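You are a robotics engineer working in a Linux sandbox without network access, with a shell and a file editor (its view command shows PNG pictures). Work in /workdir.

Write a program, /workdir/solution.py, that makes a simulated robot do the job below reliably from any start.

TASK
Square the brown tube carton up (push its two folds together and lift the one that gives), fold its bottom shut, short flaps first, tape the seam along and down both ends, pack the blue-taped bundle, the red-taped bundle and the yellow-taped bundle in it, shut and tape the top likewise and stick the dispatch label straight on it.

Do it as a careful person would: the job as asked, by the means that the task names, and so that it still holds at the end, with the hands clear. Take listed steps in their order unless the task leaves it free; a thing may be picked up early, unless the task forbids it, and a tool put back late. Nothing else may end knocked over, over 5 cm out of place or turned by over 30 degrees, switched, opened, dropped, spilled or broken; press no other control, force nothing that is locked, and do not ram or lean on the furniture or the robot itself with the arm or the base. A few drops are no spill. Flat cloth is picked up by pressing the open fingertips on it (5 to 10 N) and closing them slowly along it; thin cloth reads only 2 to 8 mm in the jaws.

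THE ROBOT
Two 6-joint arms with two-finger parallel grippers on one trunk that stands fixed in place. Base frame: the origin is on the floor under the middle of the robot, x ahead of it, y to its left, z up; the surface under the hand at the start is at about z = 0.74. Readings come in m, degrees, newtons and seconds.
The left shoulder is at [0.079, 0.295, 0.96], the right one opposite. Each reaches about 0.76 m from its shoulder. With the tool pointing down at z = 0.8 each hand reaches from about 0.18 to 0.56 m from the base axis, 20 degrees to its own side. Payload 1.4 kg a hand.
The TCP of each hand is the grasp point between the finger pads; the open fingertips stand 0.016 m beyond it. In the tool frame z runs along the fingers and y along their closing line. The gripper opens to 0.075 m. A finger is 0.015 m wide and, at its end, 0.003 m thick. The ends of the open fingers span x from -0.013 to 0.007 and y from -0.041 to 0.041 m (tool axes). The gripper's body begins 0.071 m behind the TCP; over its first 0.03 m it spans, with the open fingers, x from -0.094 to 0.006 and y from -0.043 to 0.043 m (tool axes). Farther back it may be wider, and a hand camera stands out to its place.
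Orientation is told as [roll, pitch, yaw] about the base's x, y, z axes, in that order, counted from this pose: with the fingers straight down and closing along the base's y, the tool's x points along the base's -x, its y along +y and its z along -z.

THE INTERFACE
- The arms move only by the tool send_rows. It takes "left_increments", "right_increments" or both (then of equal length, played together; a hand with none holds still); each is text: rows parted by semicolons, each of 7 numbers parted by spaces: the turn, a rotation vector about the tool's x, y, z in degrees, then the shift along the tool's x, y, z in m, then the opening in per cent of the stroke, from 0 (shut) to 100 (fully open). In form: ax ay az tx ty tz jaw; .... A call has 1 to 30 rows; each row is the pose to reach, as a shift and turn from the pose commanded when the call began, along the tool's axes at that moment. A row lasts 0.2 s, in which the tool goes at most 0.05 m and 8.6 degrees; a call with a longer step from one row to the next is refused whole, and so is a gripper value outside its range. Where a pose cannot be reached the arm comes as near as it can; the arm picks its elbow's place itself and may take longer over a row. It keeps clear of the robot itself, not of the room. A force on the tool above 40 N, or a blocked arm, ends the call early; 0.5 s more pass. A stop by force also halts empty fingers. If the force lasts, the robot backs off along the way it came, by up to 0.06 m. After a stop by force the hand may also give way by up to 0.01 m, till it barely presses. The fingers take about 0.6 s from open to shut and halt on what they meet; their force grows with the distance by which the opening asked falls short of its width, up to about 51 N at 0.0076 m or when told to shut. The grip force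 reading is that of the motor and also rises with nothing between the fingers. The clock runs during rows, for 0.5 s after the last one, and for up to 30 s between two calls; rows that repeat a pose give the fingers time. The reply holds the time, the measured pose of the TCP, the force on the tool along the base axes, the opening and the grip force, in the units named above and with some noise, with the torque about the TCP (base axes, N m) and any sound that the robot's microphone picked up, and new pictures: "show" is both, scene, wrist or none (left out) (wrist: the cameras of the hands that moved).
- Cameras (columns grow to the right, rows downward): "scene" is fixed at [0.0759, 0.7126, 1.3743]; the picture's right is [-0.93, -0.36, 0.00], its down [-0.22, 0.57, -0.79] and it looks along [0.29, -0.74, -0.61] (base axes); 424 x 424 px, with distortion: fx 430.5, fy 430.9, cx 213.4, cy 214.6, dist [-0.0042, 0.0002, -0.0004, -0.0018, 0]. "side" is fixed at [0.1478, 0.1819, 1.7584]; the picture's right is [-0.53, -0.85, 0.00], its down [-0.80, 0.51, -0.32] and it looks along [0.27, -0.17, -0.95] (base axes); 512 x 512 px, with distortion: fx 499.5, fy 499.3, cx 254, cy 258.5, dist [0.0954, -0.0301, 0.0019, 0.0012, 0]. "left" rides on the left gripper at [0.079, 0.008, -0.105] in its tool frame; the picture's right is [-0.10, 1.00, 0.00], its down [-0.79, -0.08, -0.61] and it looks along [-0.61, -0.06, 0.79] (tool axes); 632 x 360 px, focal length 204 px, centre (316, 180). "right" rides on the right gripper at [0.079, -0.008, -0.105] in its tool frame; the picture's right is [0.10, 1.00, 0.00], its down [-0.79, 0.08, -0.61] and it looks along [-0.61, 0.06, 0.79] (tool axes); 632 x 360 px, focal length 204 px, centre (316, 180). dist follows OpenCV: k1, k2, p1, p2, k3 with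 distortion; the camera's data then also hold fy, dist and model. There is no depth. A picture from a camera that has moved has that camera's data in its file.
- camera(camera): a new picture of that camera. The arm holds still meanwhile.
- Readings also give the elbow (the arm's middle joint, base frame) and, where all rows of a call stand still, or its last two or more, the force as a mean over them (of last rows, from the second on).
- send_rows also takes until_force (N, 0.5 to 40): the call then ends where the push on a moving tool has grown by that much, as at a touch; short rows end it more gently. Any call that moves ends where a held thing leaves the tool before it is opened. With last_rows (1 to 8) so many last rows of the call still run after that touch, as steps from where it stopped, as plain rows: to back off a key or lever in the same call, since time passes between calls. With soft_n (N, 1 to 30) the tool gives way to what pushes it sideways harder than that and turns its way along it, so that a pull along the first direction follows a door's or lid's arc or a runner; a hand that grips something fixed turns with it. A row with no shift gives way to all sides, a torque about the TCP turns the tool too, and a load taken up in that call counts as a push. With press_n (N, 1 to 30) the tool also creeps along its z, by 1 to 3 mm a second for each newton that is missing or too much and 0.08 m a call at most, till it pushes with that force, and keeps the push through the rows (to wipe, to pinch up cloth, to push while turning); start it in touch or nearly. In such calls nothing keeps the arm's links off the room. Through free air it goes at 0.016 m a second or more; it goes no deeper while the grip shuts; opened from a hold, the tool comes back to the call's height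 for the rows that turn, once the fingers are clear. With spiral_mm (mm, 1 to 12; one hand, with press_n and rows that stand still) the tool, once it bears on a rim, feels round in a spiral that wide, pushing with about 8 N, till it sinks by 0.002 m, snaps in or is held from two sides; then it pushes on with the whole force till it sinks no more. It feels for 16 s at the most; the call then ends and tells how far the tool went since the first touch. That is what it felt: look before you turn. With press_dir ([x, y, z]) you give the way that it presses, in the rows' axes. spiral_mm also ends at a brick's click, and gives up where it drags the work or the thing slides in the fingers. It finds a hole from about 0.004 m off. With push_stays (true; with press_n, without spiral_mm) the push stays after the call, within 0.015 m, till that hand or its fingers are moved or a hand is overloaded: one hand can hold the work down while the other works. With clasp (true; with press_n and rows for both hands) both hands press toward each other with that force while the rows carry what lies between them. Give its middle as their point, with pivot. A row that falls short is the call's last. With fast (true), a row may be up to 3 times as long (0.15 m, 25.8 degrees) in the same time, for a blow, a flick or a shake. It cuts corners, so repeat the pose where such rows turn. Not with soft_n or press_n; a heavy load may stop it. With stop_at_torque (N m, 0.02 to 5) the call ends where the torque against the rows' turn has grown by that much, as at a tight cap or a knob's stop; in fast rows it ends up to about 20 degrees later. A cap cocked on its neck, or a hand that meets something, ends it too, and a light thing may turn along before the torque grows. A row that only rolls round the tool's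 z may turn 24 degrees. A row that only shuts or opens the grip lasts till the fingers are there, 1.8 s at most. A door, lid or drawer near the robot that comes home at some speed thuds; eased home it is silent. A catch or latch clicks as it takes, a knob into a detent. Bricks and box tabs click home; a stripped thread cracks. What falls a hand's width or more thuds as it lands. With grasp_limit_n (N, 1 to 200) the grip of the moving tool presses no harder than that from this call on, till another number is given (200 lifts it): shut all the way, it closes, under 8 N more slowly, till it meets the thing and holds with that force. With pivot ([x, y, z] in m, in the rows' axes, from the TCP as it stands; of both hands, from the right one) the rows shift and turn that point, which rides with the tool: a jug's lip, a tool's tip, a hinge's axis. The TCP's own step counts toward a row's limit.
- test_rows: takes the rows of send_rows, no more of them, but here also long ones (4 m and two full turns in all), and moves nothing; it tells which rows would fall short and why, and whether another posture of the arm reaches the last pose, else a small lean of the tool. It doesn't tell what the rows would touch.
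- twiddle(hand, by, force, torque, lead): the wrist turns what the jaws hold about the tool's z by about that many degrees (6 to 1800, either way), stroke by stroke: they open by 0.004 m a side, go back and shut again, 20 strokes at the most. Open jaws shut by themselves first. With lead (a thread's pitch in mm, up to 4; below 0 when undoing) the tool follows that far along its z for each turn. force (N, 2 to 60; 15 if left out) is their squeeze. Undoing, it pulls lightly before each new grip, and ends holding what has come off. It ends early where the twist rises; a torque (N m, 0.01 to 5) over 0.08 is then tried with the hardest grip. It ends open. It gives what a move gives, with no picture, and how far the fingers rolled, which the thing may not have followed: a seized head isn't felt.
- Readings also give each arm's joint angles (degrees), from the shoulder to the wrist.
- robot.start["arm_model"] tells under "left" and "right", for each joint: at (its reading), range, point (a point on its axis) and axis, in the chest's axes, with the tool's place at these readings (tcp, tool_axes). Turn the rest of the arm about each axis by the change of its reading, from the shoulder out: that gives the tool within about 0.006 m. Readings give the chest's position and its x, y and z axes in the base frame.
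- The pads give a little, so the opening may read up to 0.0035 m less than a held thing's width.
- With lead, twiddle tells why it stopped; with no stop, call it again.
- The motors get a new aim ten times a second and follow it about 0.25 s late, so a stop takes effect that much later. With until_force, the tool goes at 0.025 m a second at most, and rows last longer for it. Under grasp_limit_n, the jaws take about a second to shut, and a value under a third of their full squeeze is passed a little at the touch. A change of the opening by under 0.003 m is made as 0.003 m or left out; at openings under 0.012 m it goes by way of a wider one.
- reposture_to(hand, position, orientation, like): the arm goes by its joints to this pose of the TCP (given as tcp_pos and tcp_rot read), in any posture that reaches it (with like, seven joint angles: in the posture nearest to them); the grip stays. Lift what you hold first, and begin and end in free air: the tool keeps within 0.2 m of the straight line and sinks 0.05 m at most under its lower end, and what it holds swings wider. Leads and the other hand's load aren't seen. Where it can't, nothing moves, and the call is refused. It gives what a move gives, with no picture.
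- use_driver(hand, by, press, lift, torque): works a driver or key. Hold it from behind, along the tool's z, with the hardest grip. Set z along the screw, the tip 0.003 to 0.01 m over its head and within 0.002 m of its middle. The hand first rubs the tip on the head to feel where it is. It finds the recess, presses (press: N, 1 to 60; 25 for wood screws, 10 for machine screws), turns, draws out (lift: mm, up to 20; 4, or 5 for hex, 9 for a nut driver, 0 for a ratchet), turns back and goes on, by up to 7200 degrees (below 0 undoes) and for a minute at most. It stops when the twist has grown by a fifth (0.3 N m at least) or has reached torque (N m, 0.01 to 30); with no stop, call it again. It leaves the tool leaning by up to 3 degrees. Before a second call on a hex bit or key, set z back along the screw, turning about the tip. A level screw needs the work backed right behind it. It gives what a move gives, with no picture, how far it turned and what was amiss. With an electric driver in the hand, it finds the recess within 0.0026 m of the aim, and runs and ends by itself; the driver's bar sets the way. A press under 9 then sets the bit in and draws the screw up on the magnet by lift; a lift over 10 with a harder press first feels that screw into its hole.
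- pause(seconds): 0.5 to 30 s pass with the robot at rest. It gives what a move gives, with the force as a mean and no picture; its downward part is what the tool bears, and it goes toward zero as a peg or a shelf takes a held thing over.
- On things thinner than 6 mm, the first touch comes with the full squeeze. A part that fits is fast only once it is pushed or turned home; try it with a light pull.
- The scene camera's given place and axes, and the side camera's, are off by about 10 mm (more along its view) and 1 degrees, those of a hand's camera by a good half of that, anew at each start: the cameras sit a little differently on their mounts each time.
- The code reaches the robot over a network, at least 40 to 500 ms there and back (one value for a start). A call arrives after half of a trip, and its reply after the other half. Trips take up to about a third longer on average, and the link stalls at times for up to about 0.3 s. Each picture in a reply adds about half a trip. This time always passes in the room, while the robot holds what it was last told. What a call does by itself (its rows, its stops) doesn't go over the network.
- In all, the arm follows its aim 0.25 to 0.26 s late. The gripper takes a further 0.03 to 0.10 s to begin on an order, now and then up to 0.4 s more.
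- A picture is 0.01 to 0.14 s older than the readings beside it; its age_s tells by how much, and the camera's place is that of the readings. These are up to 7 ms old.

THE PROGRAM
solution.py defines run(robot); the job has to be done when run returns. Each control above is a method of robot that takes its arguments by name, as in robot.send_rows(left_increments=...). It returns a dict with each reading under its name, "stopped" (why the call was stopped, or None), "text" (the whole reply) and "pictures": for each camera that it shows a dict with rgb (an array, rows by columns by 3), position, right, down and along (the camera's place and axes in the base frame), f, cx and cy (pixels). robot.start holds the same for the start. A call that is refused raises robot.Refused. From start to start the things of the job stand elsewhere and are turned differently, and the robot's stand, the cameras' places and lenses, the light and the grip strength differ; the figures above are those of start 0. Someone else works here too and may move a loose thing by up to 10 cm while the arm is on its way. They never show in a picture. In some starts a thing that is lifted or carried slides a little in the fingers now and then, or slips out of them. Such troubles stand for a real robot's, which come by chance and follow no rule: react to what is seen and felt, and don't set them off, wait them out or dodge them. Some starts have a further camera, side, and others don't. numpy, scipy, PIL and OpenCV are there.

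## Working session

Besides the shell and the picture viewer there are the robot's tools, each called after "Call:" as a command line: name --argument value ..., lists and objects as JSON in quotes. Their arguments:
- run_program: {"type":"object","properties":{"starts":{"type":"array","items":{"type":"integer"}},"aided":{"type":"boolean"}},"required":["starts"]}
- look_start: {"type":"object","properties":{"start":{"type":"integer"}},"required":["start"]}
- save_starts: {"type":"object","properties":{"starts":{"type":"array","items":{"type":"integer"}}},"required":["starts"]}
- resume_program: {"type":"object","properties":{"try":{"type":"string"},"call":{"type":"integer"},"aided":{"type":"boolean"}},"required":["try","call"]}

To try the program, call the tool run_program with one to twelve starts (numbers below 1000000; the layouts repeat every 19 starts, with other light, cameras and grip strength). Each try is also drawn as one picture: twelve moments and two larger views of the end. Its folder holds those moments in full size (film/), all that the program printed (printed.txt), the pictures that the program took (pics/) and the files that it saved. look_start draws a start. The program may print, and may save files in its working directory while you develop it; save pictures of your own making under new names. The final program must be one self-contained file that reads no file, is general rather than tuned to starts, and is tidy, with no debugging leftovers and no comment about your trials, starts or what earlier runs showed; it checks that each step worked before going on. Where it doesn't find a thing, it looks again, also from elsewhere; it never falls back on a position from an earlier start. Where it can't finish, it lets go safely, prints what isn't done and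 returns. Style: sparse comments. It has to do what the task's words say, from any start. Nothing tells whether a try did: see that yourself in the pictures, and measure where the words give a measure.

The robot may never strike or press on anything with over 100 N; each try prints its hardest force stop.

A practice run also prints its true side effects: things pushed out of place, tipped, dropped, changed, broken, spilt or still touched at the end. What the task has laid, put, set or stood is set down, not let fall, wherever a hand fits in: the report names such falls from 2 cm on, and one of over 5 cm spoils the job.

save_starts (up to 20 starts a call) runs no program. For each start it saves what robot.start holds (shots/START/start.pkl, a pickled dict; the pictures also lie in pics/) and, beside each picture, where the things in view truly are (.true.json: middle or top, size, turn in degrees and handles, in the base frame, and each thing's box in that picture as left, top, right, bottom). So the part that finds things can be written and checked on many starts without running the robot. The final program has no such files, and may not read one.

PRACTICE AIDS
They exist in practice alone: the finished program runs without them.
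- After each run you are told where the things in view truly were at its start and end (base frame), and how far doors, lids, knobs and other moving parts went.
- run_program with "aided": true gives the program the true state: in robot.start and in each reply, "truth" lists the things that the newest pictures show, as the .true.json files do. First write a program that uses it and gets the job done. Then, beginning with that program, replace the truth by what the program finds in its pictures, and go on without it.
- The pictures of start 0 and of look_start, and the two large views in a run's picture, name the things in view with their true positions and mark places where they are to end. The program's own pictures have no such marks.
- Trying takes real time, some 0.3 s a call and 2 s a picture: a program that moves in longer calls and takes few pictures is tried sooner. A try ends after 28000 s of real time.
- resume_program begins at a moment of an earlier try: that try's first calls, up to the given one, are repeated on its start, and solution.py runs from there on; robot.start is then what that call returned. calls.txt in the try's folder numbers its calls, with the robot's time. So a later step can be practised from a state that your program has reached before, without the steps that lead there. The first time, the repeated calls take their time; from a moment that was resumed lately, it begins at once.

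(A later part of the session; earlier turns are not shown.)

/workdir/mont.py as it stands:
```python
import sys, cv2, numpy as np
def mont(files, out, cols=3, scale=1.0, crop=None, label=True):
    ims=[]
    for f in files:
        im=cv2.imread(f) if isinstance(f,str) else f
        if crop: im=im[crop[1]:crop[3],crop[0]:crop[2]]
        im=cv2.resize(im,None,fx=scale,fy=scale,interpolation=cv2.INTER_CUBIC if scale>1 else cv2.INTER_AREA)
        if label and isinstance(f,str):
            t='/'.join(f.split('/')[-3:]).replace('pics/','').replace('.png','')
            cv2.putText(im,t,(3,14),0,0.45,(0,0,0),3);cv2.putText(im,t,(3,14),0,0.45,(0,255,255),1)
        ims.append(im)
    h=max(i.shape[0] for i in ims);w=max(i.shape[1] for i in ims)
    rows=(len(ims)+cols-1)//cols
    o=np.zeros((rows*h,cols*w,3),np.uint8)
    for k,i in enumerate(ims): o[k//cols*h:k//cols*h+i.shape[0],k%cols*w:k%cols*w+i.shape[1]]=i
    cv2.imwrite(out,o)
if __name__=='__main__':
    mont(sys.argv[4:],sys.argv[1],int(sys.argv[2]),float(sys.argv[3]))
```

View /workdir/v/a.png

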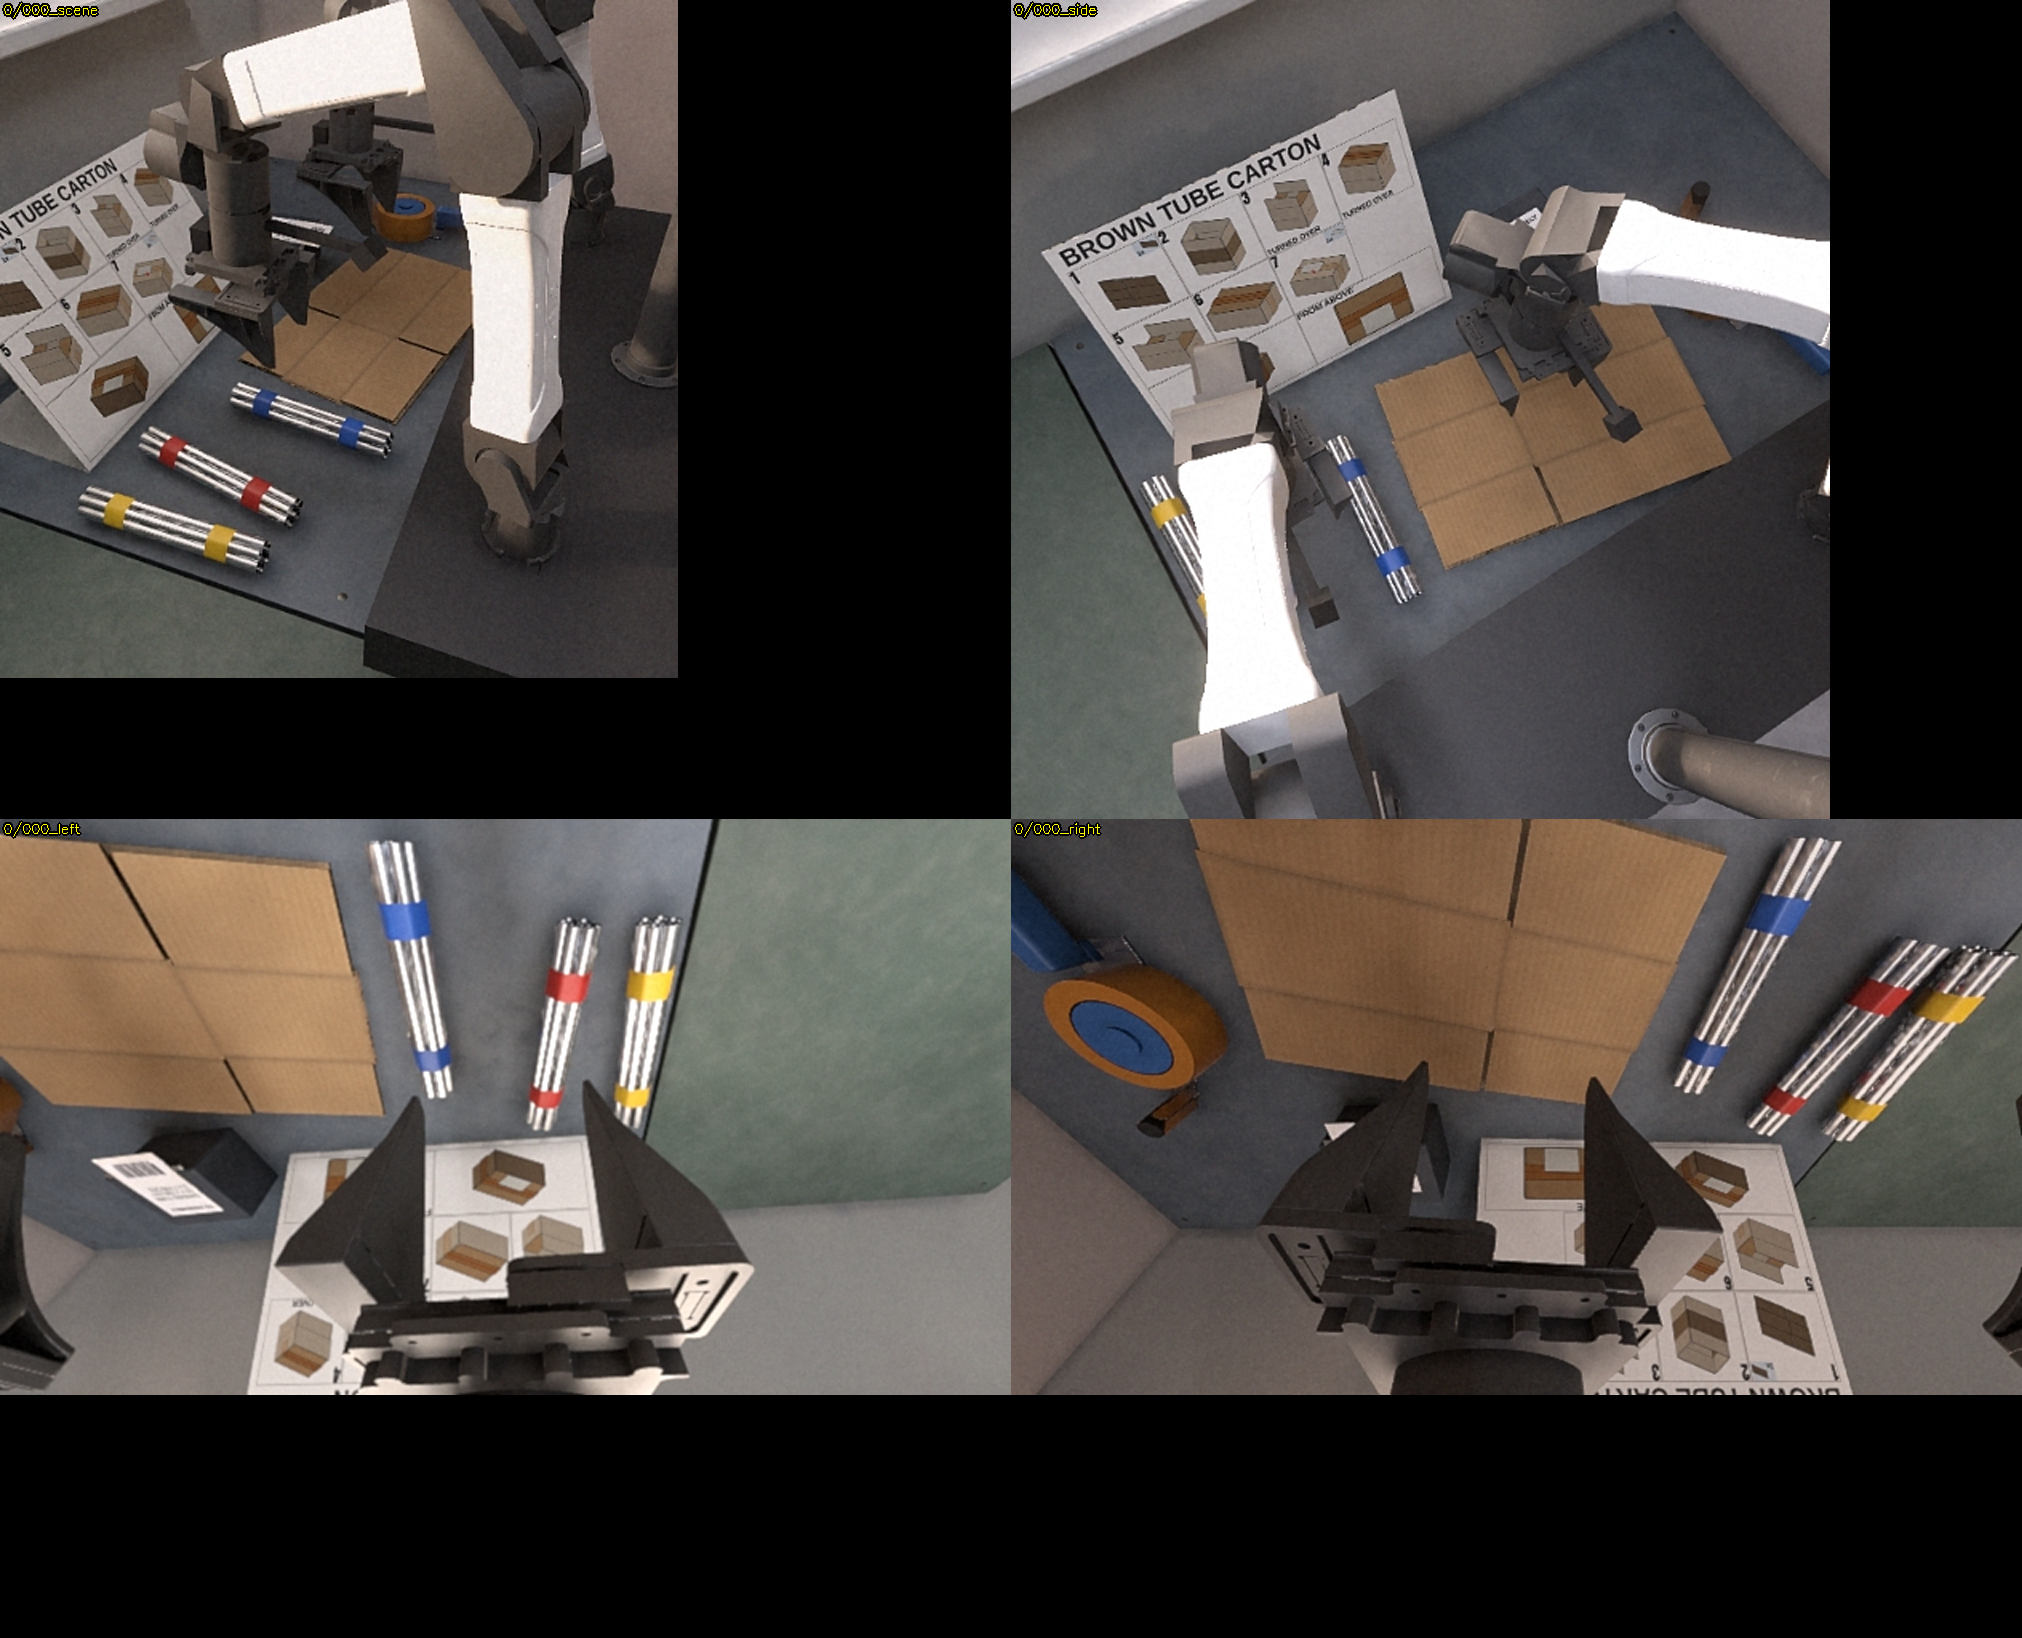

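View /workdir/v/b.png

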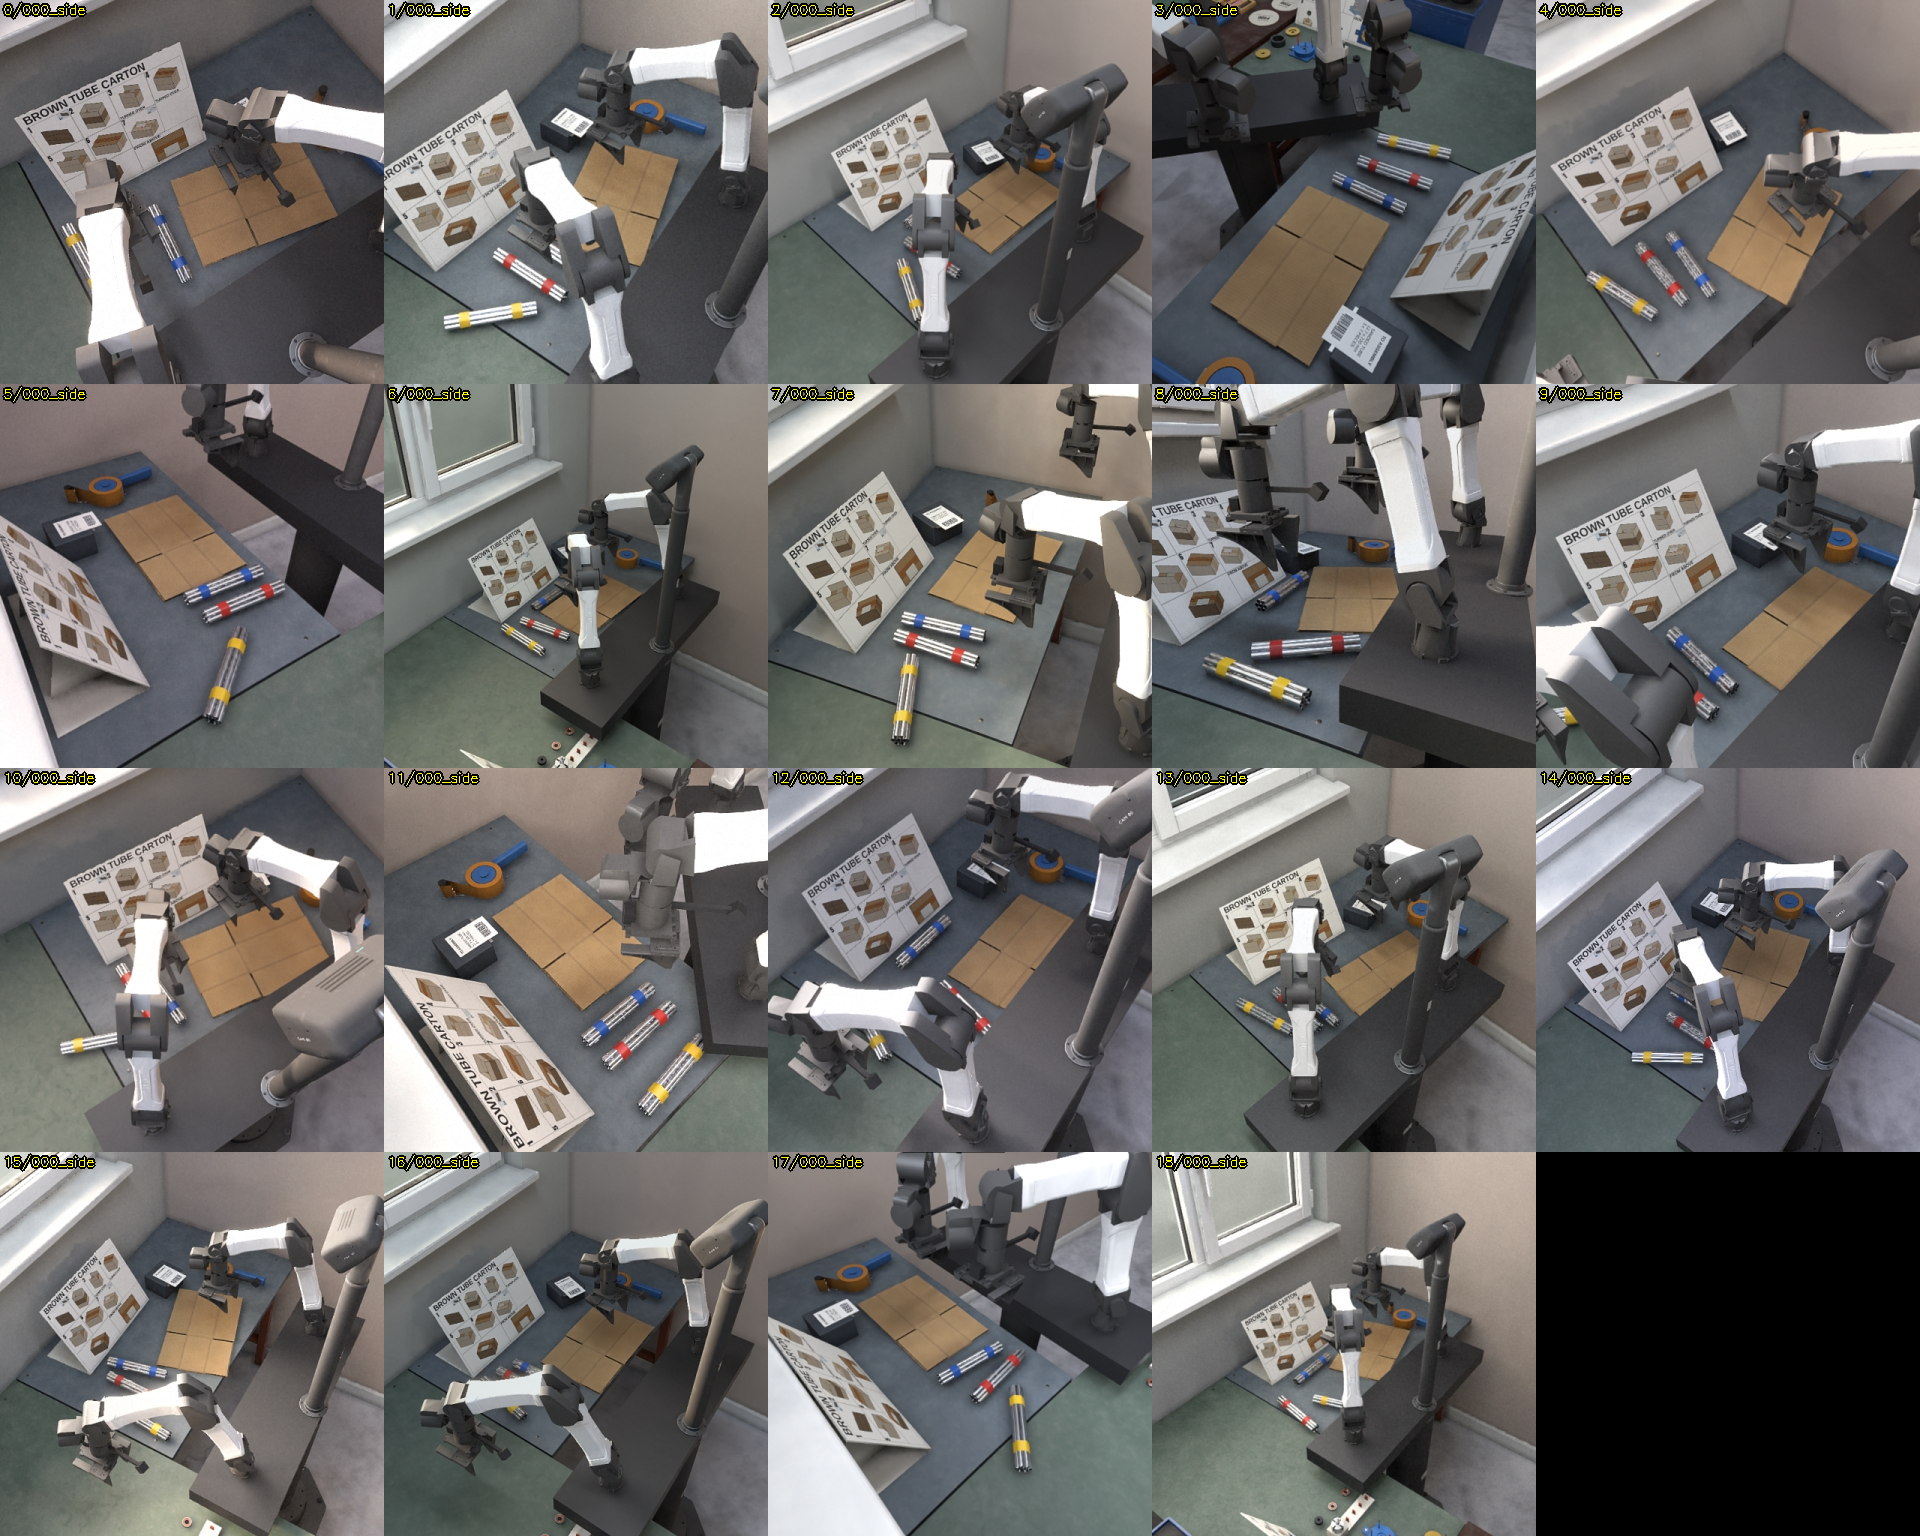

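View /workdir/v/c.png

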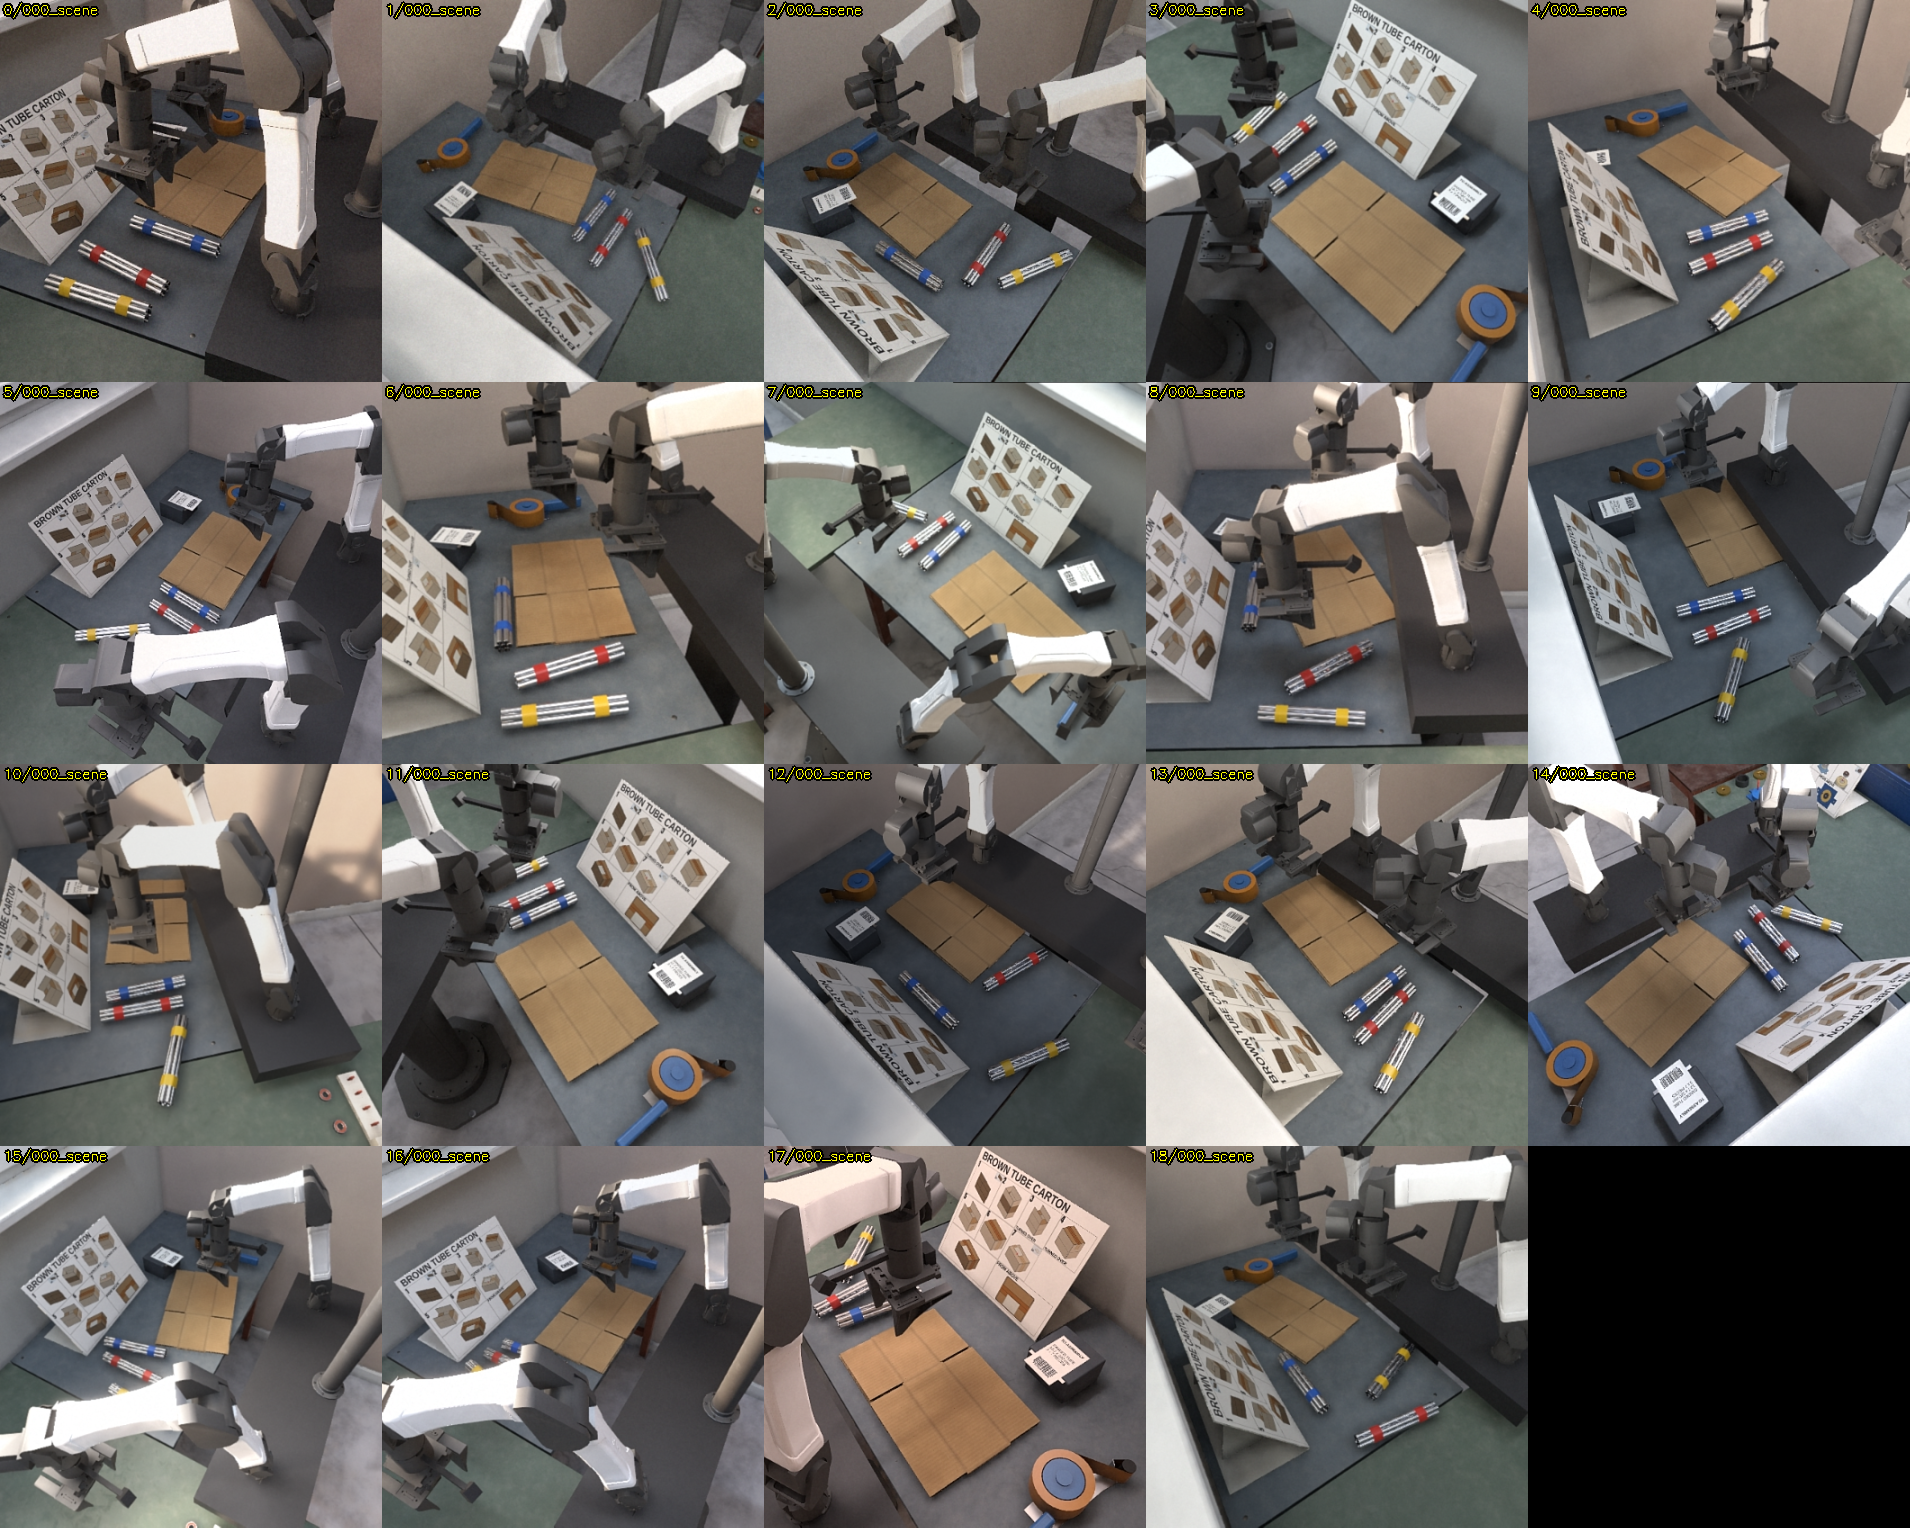

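```bash
cd /workdir; python3 - <<'E'
import json,glob,pickle
names=set()
for s in range(19):
    T={}
    for f in glob.glob(f'shots/{s}/pics/*.true.json'):
        for t in json.load(open(f))['things']: T[t['name']]=t
    names|=set(T)
    d=pickle.load(open(f'shots/{s}/start.pkl','rb'))
    def g(n):
        t=T.get(n)
        return '-' if not t else '%.3f,%.3f/%d'%(t['centre'][0],t['centre'][1],t['yaw'])
    print(s,'C',g('brown tube carton'),T['brown tube carton']['size'],T['brown tube carton']['foot_top_z'][0],'b',g('blue-taped bundle'),'r',g('red-taped bundle'),'y',g('yellow-taped bundle'),'L',g('dispatch label'),'lf',g('leaflet'),[ (n,T[n]) for n in T if 'tape' in n and 'bundle' not in n])
print(names)
E
```

```text
0 C 0.345,-0.054/-101 [0.24, 0.101, 0.004] 0.74 b 0.341,0.131/-95 r 0.407,0.256/-101 y 0.415,0.342/91 L 0.518,-0.234/-88 lf 0.652,0.084/-92 []
1 C 0.331,-0.141/-77 [0.24, 0.101, 0.004] 0.74 b 0.366,0.041/-94 r 0.408,0.126/-92 y 0.420,0.266/133 L 0.587,-0.348/-93 lf - [('blue tape gun', {'name': 'blue tape gun', 'centre': [0.393, -0.548, 0.769], 'size': [0.307, 0.125, 0.058], 'yaw': 5.0, 'tilt': 0, 'foot_top_z': [0.74, 0.798], 'handles': [[0.302, -0.573, 0.769]], 'box': [0, 179, 51, 256]})]
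2 C 0.389,-0.238/-90 [0.24, 0.101, 0.004] 0.74 b 0.552,-0.115/7 r 0.377,0.029/-84 y 0.332,0.158/-116 L 0.560,-0.427/-106 lf - [('blue tape gun', {'name': 'blue tape gun', 'centre': [0.393, -0.598, 0.769], 'size': [0.307, 0.125, 0.058], 'yaw': 5.0, 'tilt': 0, 'foot_top_z': [0.74, 0.798], 'handles': [[0.302, -0.623, 0.769]], 'box': [0, 180, 54, 259]})]
3 C 0.482,0.205/-42 [0.24, 0.101, 0.004] 0.74 b 0.378,0.347/-43 r 0.323,0.437/-38 y 0.235,0.526/-31 L 0.759,0.217/-45 lf 0.601,0.538/-47 []
4 C 0.343,-0.011/-71 [0.24, 0.101, 0.004] 0.74 b 0.445,0.186/-94 r 0.477,0.265/-89 y 0.498,0.382/109 L 0.705,-0.185/-101 lf - [('blue tape gun', {'name': 'blue tape gun', 'centre': [0.443, -0.398, 0.769], 'size': [0.307, 0.125, 0.058], 'yaw': 5.0, 'tilt': 0, 'foot_top_z': [0.74, 0.798], 'handles': [[0.352, -0.423, 0.769]]})]
5 C 0.460,-0.090/-90 [0.24, 0.101, 0.004] 0.74 b 0.435,0.068/86 r 0.426,0.141/-94 y 0.574,0.281/-51 L 0.685,-0.300/-90 lf 0.000,0.799/0 []
6 C 0.383,-0.091/-94 [0.24, 0.101, 0.004] 0.74 b 0.542,-0.088/177 r 0.422,0.100/-81 y 0.454,0.200/86 L 0.641,-0.356/-113 lf - [('blue tape gun', {'name': 'blue tape gun', 'centre': [0.393, -0.548, 0.769], 'size': [0.307, 0.125, 0.058], 'yaw': 5.0, 'tilt': 0, 'foot_top_z': [0.74, 0.798], 'handles': [[0.302, -0.573, 0.769]], 'box': [0, 177, 77, 261]})]
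7 C 0.505,-0.138/-95 [0.24, 0.101, 0.004] 0.74 b 0.547,0.083/-86 r 0.535,0.157/-92 y 0.539,0.310/20 L 0.714,-0.306/-117 lf - [('blue tape gun', {'name': 'blue tape gun', 'centre': [0.493, -0.498, 0.769], 'size': [0.307, 0.125, 0.058], 'yaw': 5.0, 'tilt': 0, 'foot_top_z': [0.74, 0.798], 'handles': [[0.402, -0.523, 0.769]], 'box': [0, 198, 75, 276]})]
8 C 0.302,0.017/-69 [0.24, 0.101, 0.004] 0.74 b 0.514,0.013/179 r 0.318,0.242/-58 y 0.358,0.366/-95 L 0.572,-0.189/-111 lf 0.674,0.110/-90 [('blue tape gun', {'name': 'blue tape gun', 'centre': [0.343, -0.398, 0.769], 'size': [0.307, 0.125, 0.058], 'yaw': 5.0, 'tilt': 0, 'foot_top_z': [0.74, 0.798], 'handles': [[0.252, -0.423, 0.769]], 'box': [0, 134, 11, 190]})]
9 C 0.253,-0.202/-90 [0.24, 0.101, 0.004] 0.74 b 0.388,-0.020/-97 r 0.380,0.065/-90 y 0.444,0.207/140 L 0.524,-0.435/-92 lf - [('blue tape gun', {'name': 'blue tape gun', 'centre': [0.343, -0.598, 0.769], 'size': [0.307, 0.125, 0.058], 'yaw': 5.0, 'tilt': 0, 'foot_top_z': [0.74, 0.798], 'handles': [[0.252, -0.623, 0.769]]})]
10 C 0.321,-0.119/-99 [0.24, 0.101, 0.004] 0.74 b 0.360,0.103/-88 r 0.380,0.165/-90 y 0.323,0.317/-22 L 0.517,-0.321/-99 lf 0.610,-0.017/-92 []
11 C 0.424,0.156/-45 [0.24, 0.101, 0.004] 0.74 b 0.343,0.336/-46 r 0.293,0.385/-45 y 0.220,0.469/139 L 0.732,0.166/-45 lf 0.611,0.483/-45 []
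12 C 0.259,-0.168/-91 [0.24, 0.101, 0.004] 0.74 b 0.517,-0.104/-2 r 0.270,0.018/76 y 0.457,0.207/-115 L 0.500,-0.422/-91 lf 0.664,-0.102/-92 []
13 C 0.278,-0.198/-98 [0.24, 0.101, 0.004] 0.74 b 0.354,0.005/-93 r 0.380,0.065/-90 y 0.433,0.158/-77 L 0.520,-0.439/-74 lf - [('blue tape gun', {'name': 'blue tape gun', 'centre': [0.343, -0.598, 0.769], 'size': [0.307, 0.125, 0.058], 'yaw': 5.0, 'tilt': 0, 'foot_top_z': [0.74, 0.798], 'handles': [[0.252, -0.623, 0.769]], 'box': [0, 161, 83, 243]})]
14 C 0.292,-0.147/-76 [0.24, 0.101, 0.004] 0.74 b 0.398,0.022/-91 r 0.347,0.113/-91 y 0.364,0.231/-56 L 0.584,-0.354/-87 lf 0.651,0.032/-90 []
15 C 0.432,-0.115/-73 [0.24, 0.101, 0.004] 0.74 b 0.570,0.088/103 r 0.530,0.165/-90 y 0.440,0.263/-94 L 0.679,-0.331/-97 lf - []
16 C 0.417,-0.134/-90 [0.24, 0.101, 0.004] 0.74 b 0.507,0.038/95 r 0.532,0.106/-89 y 0.550,0.195/77 L 0.654,-0.363/-109 lf - []
17 C 0.360,-0.090/-90 [0.24, 0.101, 0.004] 0.74 b 0.376,0.097/-97 r 0.348,0.184/96 y 0.426,0.324/135 L 0.585,-0.300/-90 lf - []
18 C 0.362,-0.190/-74 [0.24, 0.101, 0.004] 0.74 b 0.498,0.016/1 r 0.367,0.262/-99 y 0.265,0.121/-70 L 0.605,-0.357/-72 lf - [('blue tape gun', {'name': 'blue tape gun', 'centre': [0.343, -0.548, 0.769], 'size': [0.307, 0.125, 0.058], 'yaw': 5.0, 'tilt': 0, 'foot_top_z': [0.74, 0.798], 'handles': [[0.252, -0.573, 0.769]], 'box': [0, 144, 54, 233]})]
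{'ball bearing', 'brown tube carton', 'brown tube carton front bottom flap', 'brown tube carton back wall', 'yellow-taped bundle', 'brown tube carton back top flap', 'brown tube carton inside', 'leaflet', 'brown tube carton front top flap', 'brown tube carton left wall', 'dispatch label', 'red-taped bundle', 'brown tube carton left top flap', 'brown tube carton right bottom flap', 'brown tube carton left bottom flap', 'label feeder', 'brown tube carton right wall', 'brown tube carton back bottom flap', 'blue tape gun', 'blue-taped bundle'}
```

Call:
look_start --start 11

```text
time_s: 0.0
left_tcp_pos: [0.2688, 0.2904, 0.9889]
left_tcp_rot: [0.3, -0.1, 0.1]
left_force: [0.2, 0.9, -0.4]
left_moment: [-0.02, 0.02, -0.01]
left_width: 0.075
left_grasp_force: 0.0
left_joint angles: [2.4, -4.2, 0.0, 106.7, 77.5, 90.3, 2.5]
left_elbow: [0.0609, 0.3, 1.2229]
right_tcp_pos: [0.2708, 0.0297, 0.9536]
right_tcp_rot: [-0.2, 0.2, 0.2]
right_force: [0.0, -0.7, 0.9]
right_moment: [0.03, 0.02, -0.02]
right_width: 0.075
right_grasp_force: 0.0
right_joint angles: [52.3, 33.6, 0.0, 67.1, 79.6, 90.0, 52.1]
right_elbow: [0.1619, -0.169, 1.18]
chest position: [0.0001, -0.0, 0.9601]
chest axes: [[1.0, 0.0, 0.0], [0.0, 1.0, 0.0], [0.0, 0.0, 1.0]]
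pictures: runs/002_start11/pics/000_scene.png, runs/002_start11/pics/000_right.png, runs/002_start11/pics/000_left.png, runs/002_start11/pics/000_side.png
```

```bash
cd /workdir; python3 mont.py v/a.png 2 1.5 runs/002_start11/pics/000_scene.png runs/002_start11/pics/000_side.png; python3 - <<'E'
import cv2
from mont import mont
a=cv2.imread('shots/17/pics/000_scene.png')[300:424,290:424]
b=cv2.imread('shots/11/pics/000_scene.png')[300:424,260:410]
c=cv2.imread('shots/14/pics/000_scene.png')[260:424,0:100]
d=cv2.imread('shots/11/pics/000_side.png')[80:190,60:210]
e=cv2.imread('shots/17/pics/000_scene.png')[0:220,200:424]
f=cv2.imread('shots/3/pics/000_side.png')[380:512,210:360]
mont([cv2.resize(x,None,fx=4,fy=4,interpolation=cv2.INTER_CUBIC) for x in (a,b,c,d,f)]+[cv2.resize(e,None,fx=3,fy=3,interpolation=cv2.INTER_CUBIC)],'v/b.png',3,1.0)
E
```

```text
(no output)
```

View /workdir/v/a.png

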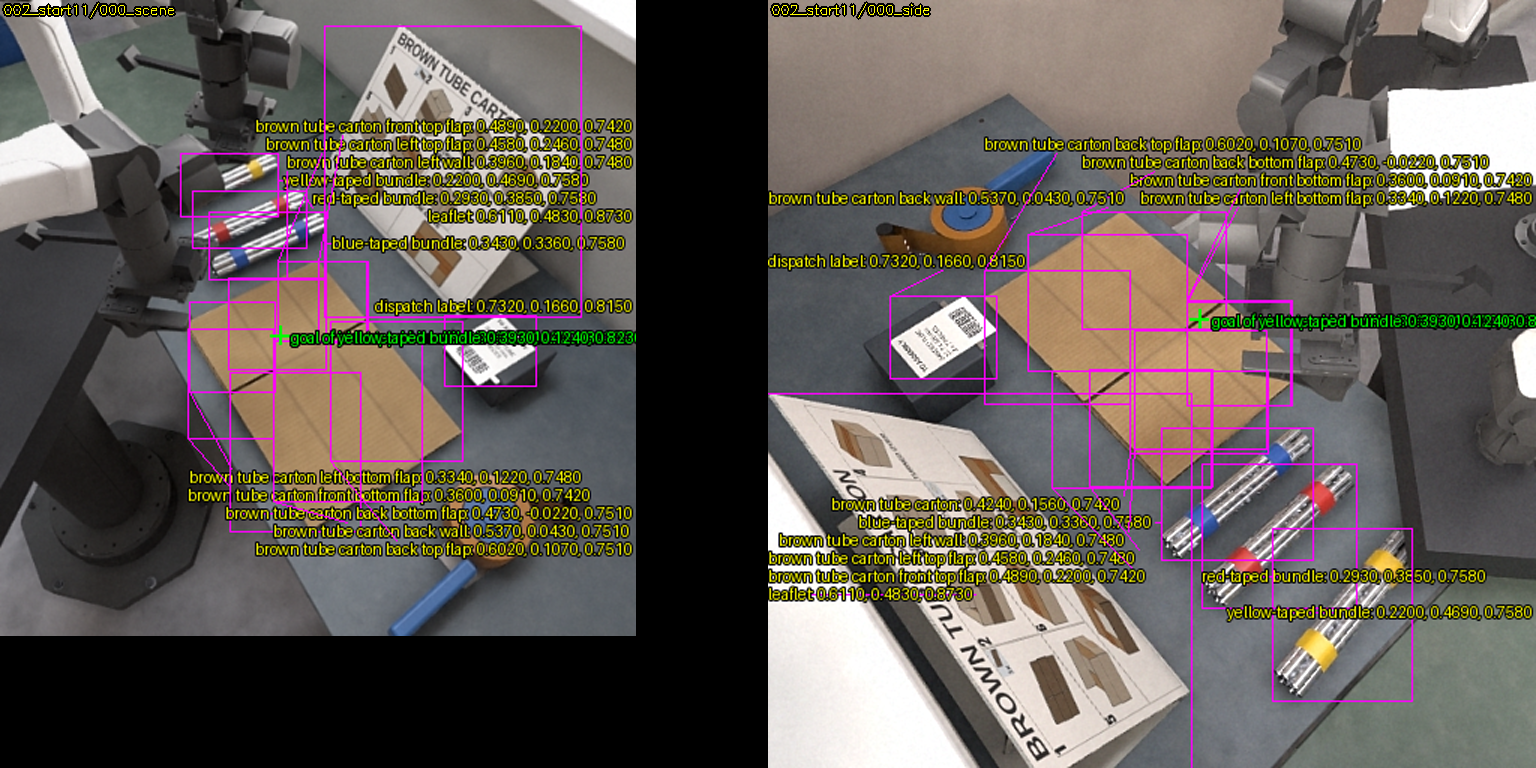

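View /workdir/v/b.png

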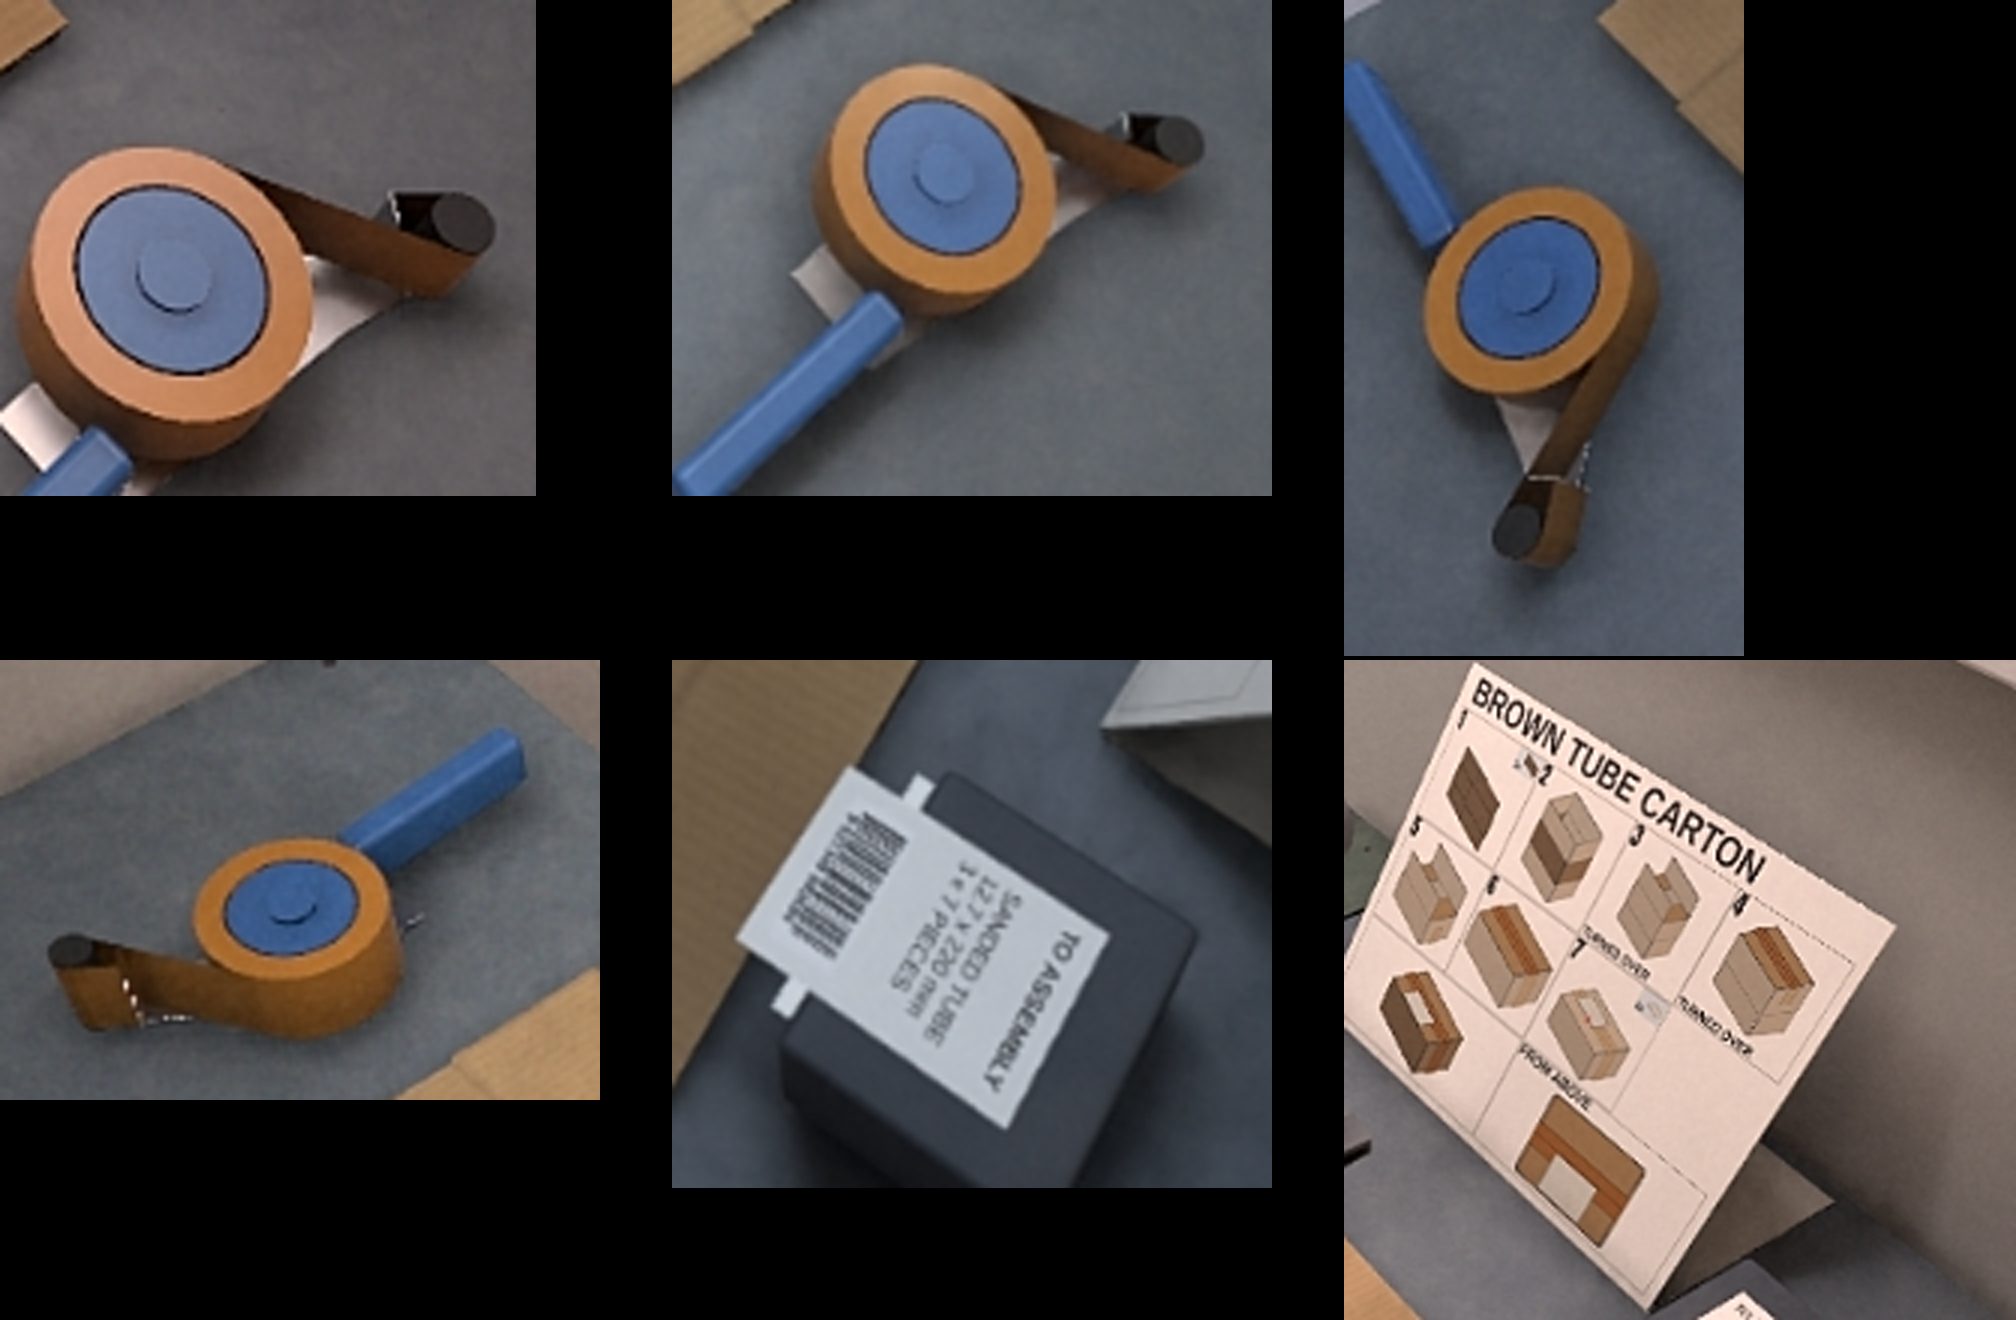

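```bash
cd /workdir; python3 - <<'E'
import pickle,numpy as np
from scipy.spatial.transform import Rotation as Ro
np.set_printoptions(precision=4,suppress=True)
for s in (0,3,7):
  d=pickle.load(open(f'shots/{s}/start.pkl','rb'))
  print(d['chest position'],d['left_tcp_pos'],d['right_tcp_pos'])
  for h in ('left','right'):
    m=d['arm_model'][h]
    at=np.radians(m['at']);P=np.array(m['point']);A=np.array(m['axis']);T=np.array(m['tcp']);R=np.array(m['tool_axes']).T
    ref=np.radians([0,0,0,90,0,90,0])
    for j in (6,5,4,3,1,0):
        Q=Ro.from_rotvec(A[j]/np.linalg.norm(A[j])*(ref[j]-at[j])).as_matrix()
        for k in range(j+1,7): P[k]=P[j]+Q@(P[k]-P[j]);A[k]=Q@A[k]
        T=P[j]+Q@(T-P[j]);R=Q@R
    print(h,m['range'])
    if s==0:
      for j in range(7):print(j,P[j],A[j])
    print(T,R.T.ravel())
E
```

```text
[-0.0, 0.0002, 0.96] [0.3289, 0.2145, 0.9545] [0.322, -0.0849, 0.9545]
left [[-148.0, 173.0], [-88.0, 118.0], [0.0, 0.0], [2.0, 175.0], [-88.0, 88.0], [2.0, 178.0], [-118.0, 118.0]]
0 [ 0.06    0.3    -0.0409] [ 0.  0. -1.]
1 [ 0.08  0.3  -0.  ] [0.0001 1.     0.    ]
2 [ 0.08  0.3  -0.  ] [0. 0. 0.]
3 [0.08  0.3   0.264] [ 0.0001  1.     -0.    ]
4 [0.325  0.2999 0.324 ] [ 0.0001  1.     -0.    ]
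5 [0.399  0.3    0.3635] [-0.  0.  1.]
6 [0.4343 0.3    0.3241] [-1. -0. -0.]
[0.5653 0.3    0.2801] [ 0.     -0.0001 -1.     -0.      1.     -0.0001  1.      0.      0.    ]
right [[-148.0, 173.0], [-88.0, 118.0], [0.0, 0.0], [2.0, 175.0], [-88.0, 88.0], [2.0, 178.0], [-118.0, 118.0]]
0 [ 0.06   -0.3    -0.0409] [0. 0. 1.]
1 [ 0.08 -0.3   0.  ] [-0.      0.9999  0.    ]
2 [ 0.08 -0.3   0.  ] [0. 0. 0.]
3 [ 0.08   -0.2999  0.264 ] [-0.      0.9999  0.    ]
4 [ 0.3251 -0.3     0.324 ] [-0.      0.9999  0.    ]
5 [ 0.3991 -0.3     0.3635] [-0.0001 -0.     -0.9999]
6 [ 0.4344 -0.3     0.3239] [ 1.     -0.     -0.0001]
[ 0.5654 -0.2999  0.28  ] [-0.0001 -0.0001 -1.     -0.      1.     -0.0001  1.     -0.     -0.0001]
[-0.0, 0.0003, 0.96] [0.2518, 0.3833, 0.9552] [0.2719, 0.0107, 0.9539]
left [[-148.0, 173.0], [-88.0, 118.0], [0.0, 0.0], [2.0, 175.0], [-88.0, 88.0], [2.0, 178.0], [-118.0, 118.0]]
[0.5653 0.2999 0.28  ] [-0.      0.0001 -1.      0.0001  1.      0.0001  1.     -0.0001 -0.    ]
right [[-148.0, 173.0], [-88.0, 118.0], [0.0, 0.0], [2.0, 175.0], [-88.0, 88.0], [2.0, 178.0], [-118.0, 118.0]]
[ 0.5652 -0.3     0.28  ] [-0.     -0.     -1.     -0.0001  1.     -0.      1.      0.     -0.    ]
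[-0.0001, -0.0001, 0.9601] [0.3048, 0.135, 0.9554] [0.3163, -0.5354, 0.9545]
left [[-148.0, 173.0], [-88.0, 118.0], [0.0, 0.0], [2.0, 175.0], [-88.0, 88.0], [2.0, 178.0], [-118.0, 118.0]]
[0.5654 0.3    0.2799] [ 0.0001  0.0001 -1.     -0.0002  1.      0.0001  1.      0.0002  0.0001]
right [[-148.0, 173.0], [-88.0, 118.0], [0.0, 0.0], [2.0, 175.0], [-88.0, 88.0], [2.0, 178.0], [-118.0, 118.0]]
[ 0.5653 -0.3     0.2799] [-0.0002 -0.     -1.     -0.0001  1.      0.      1.      0.0001 -0.0002]
```

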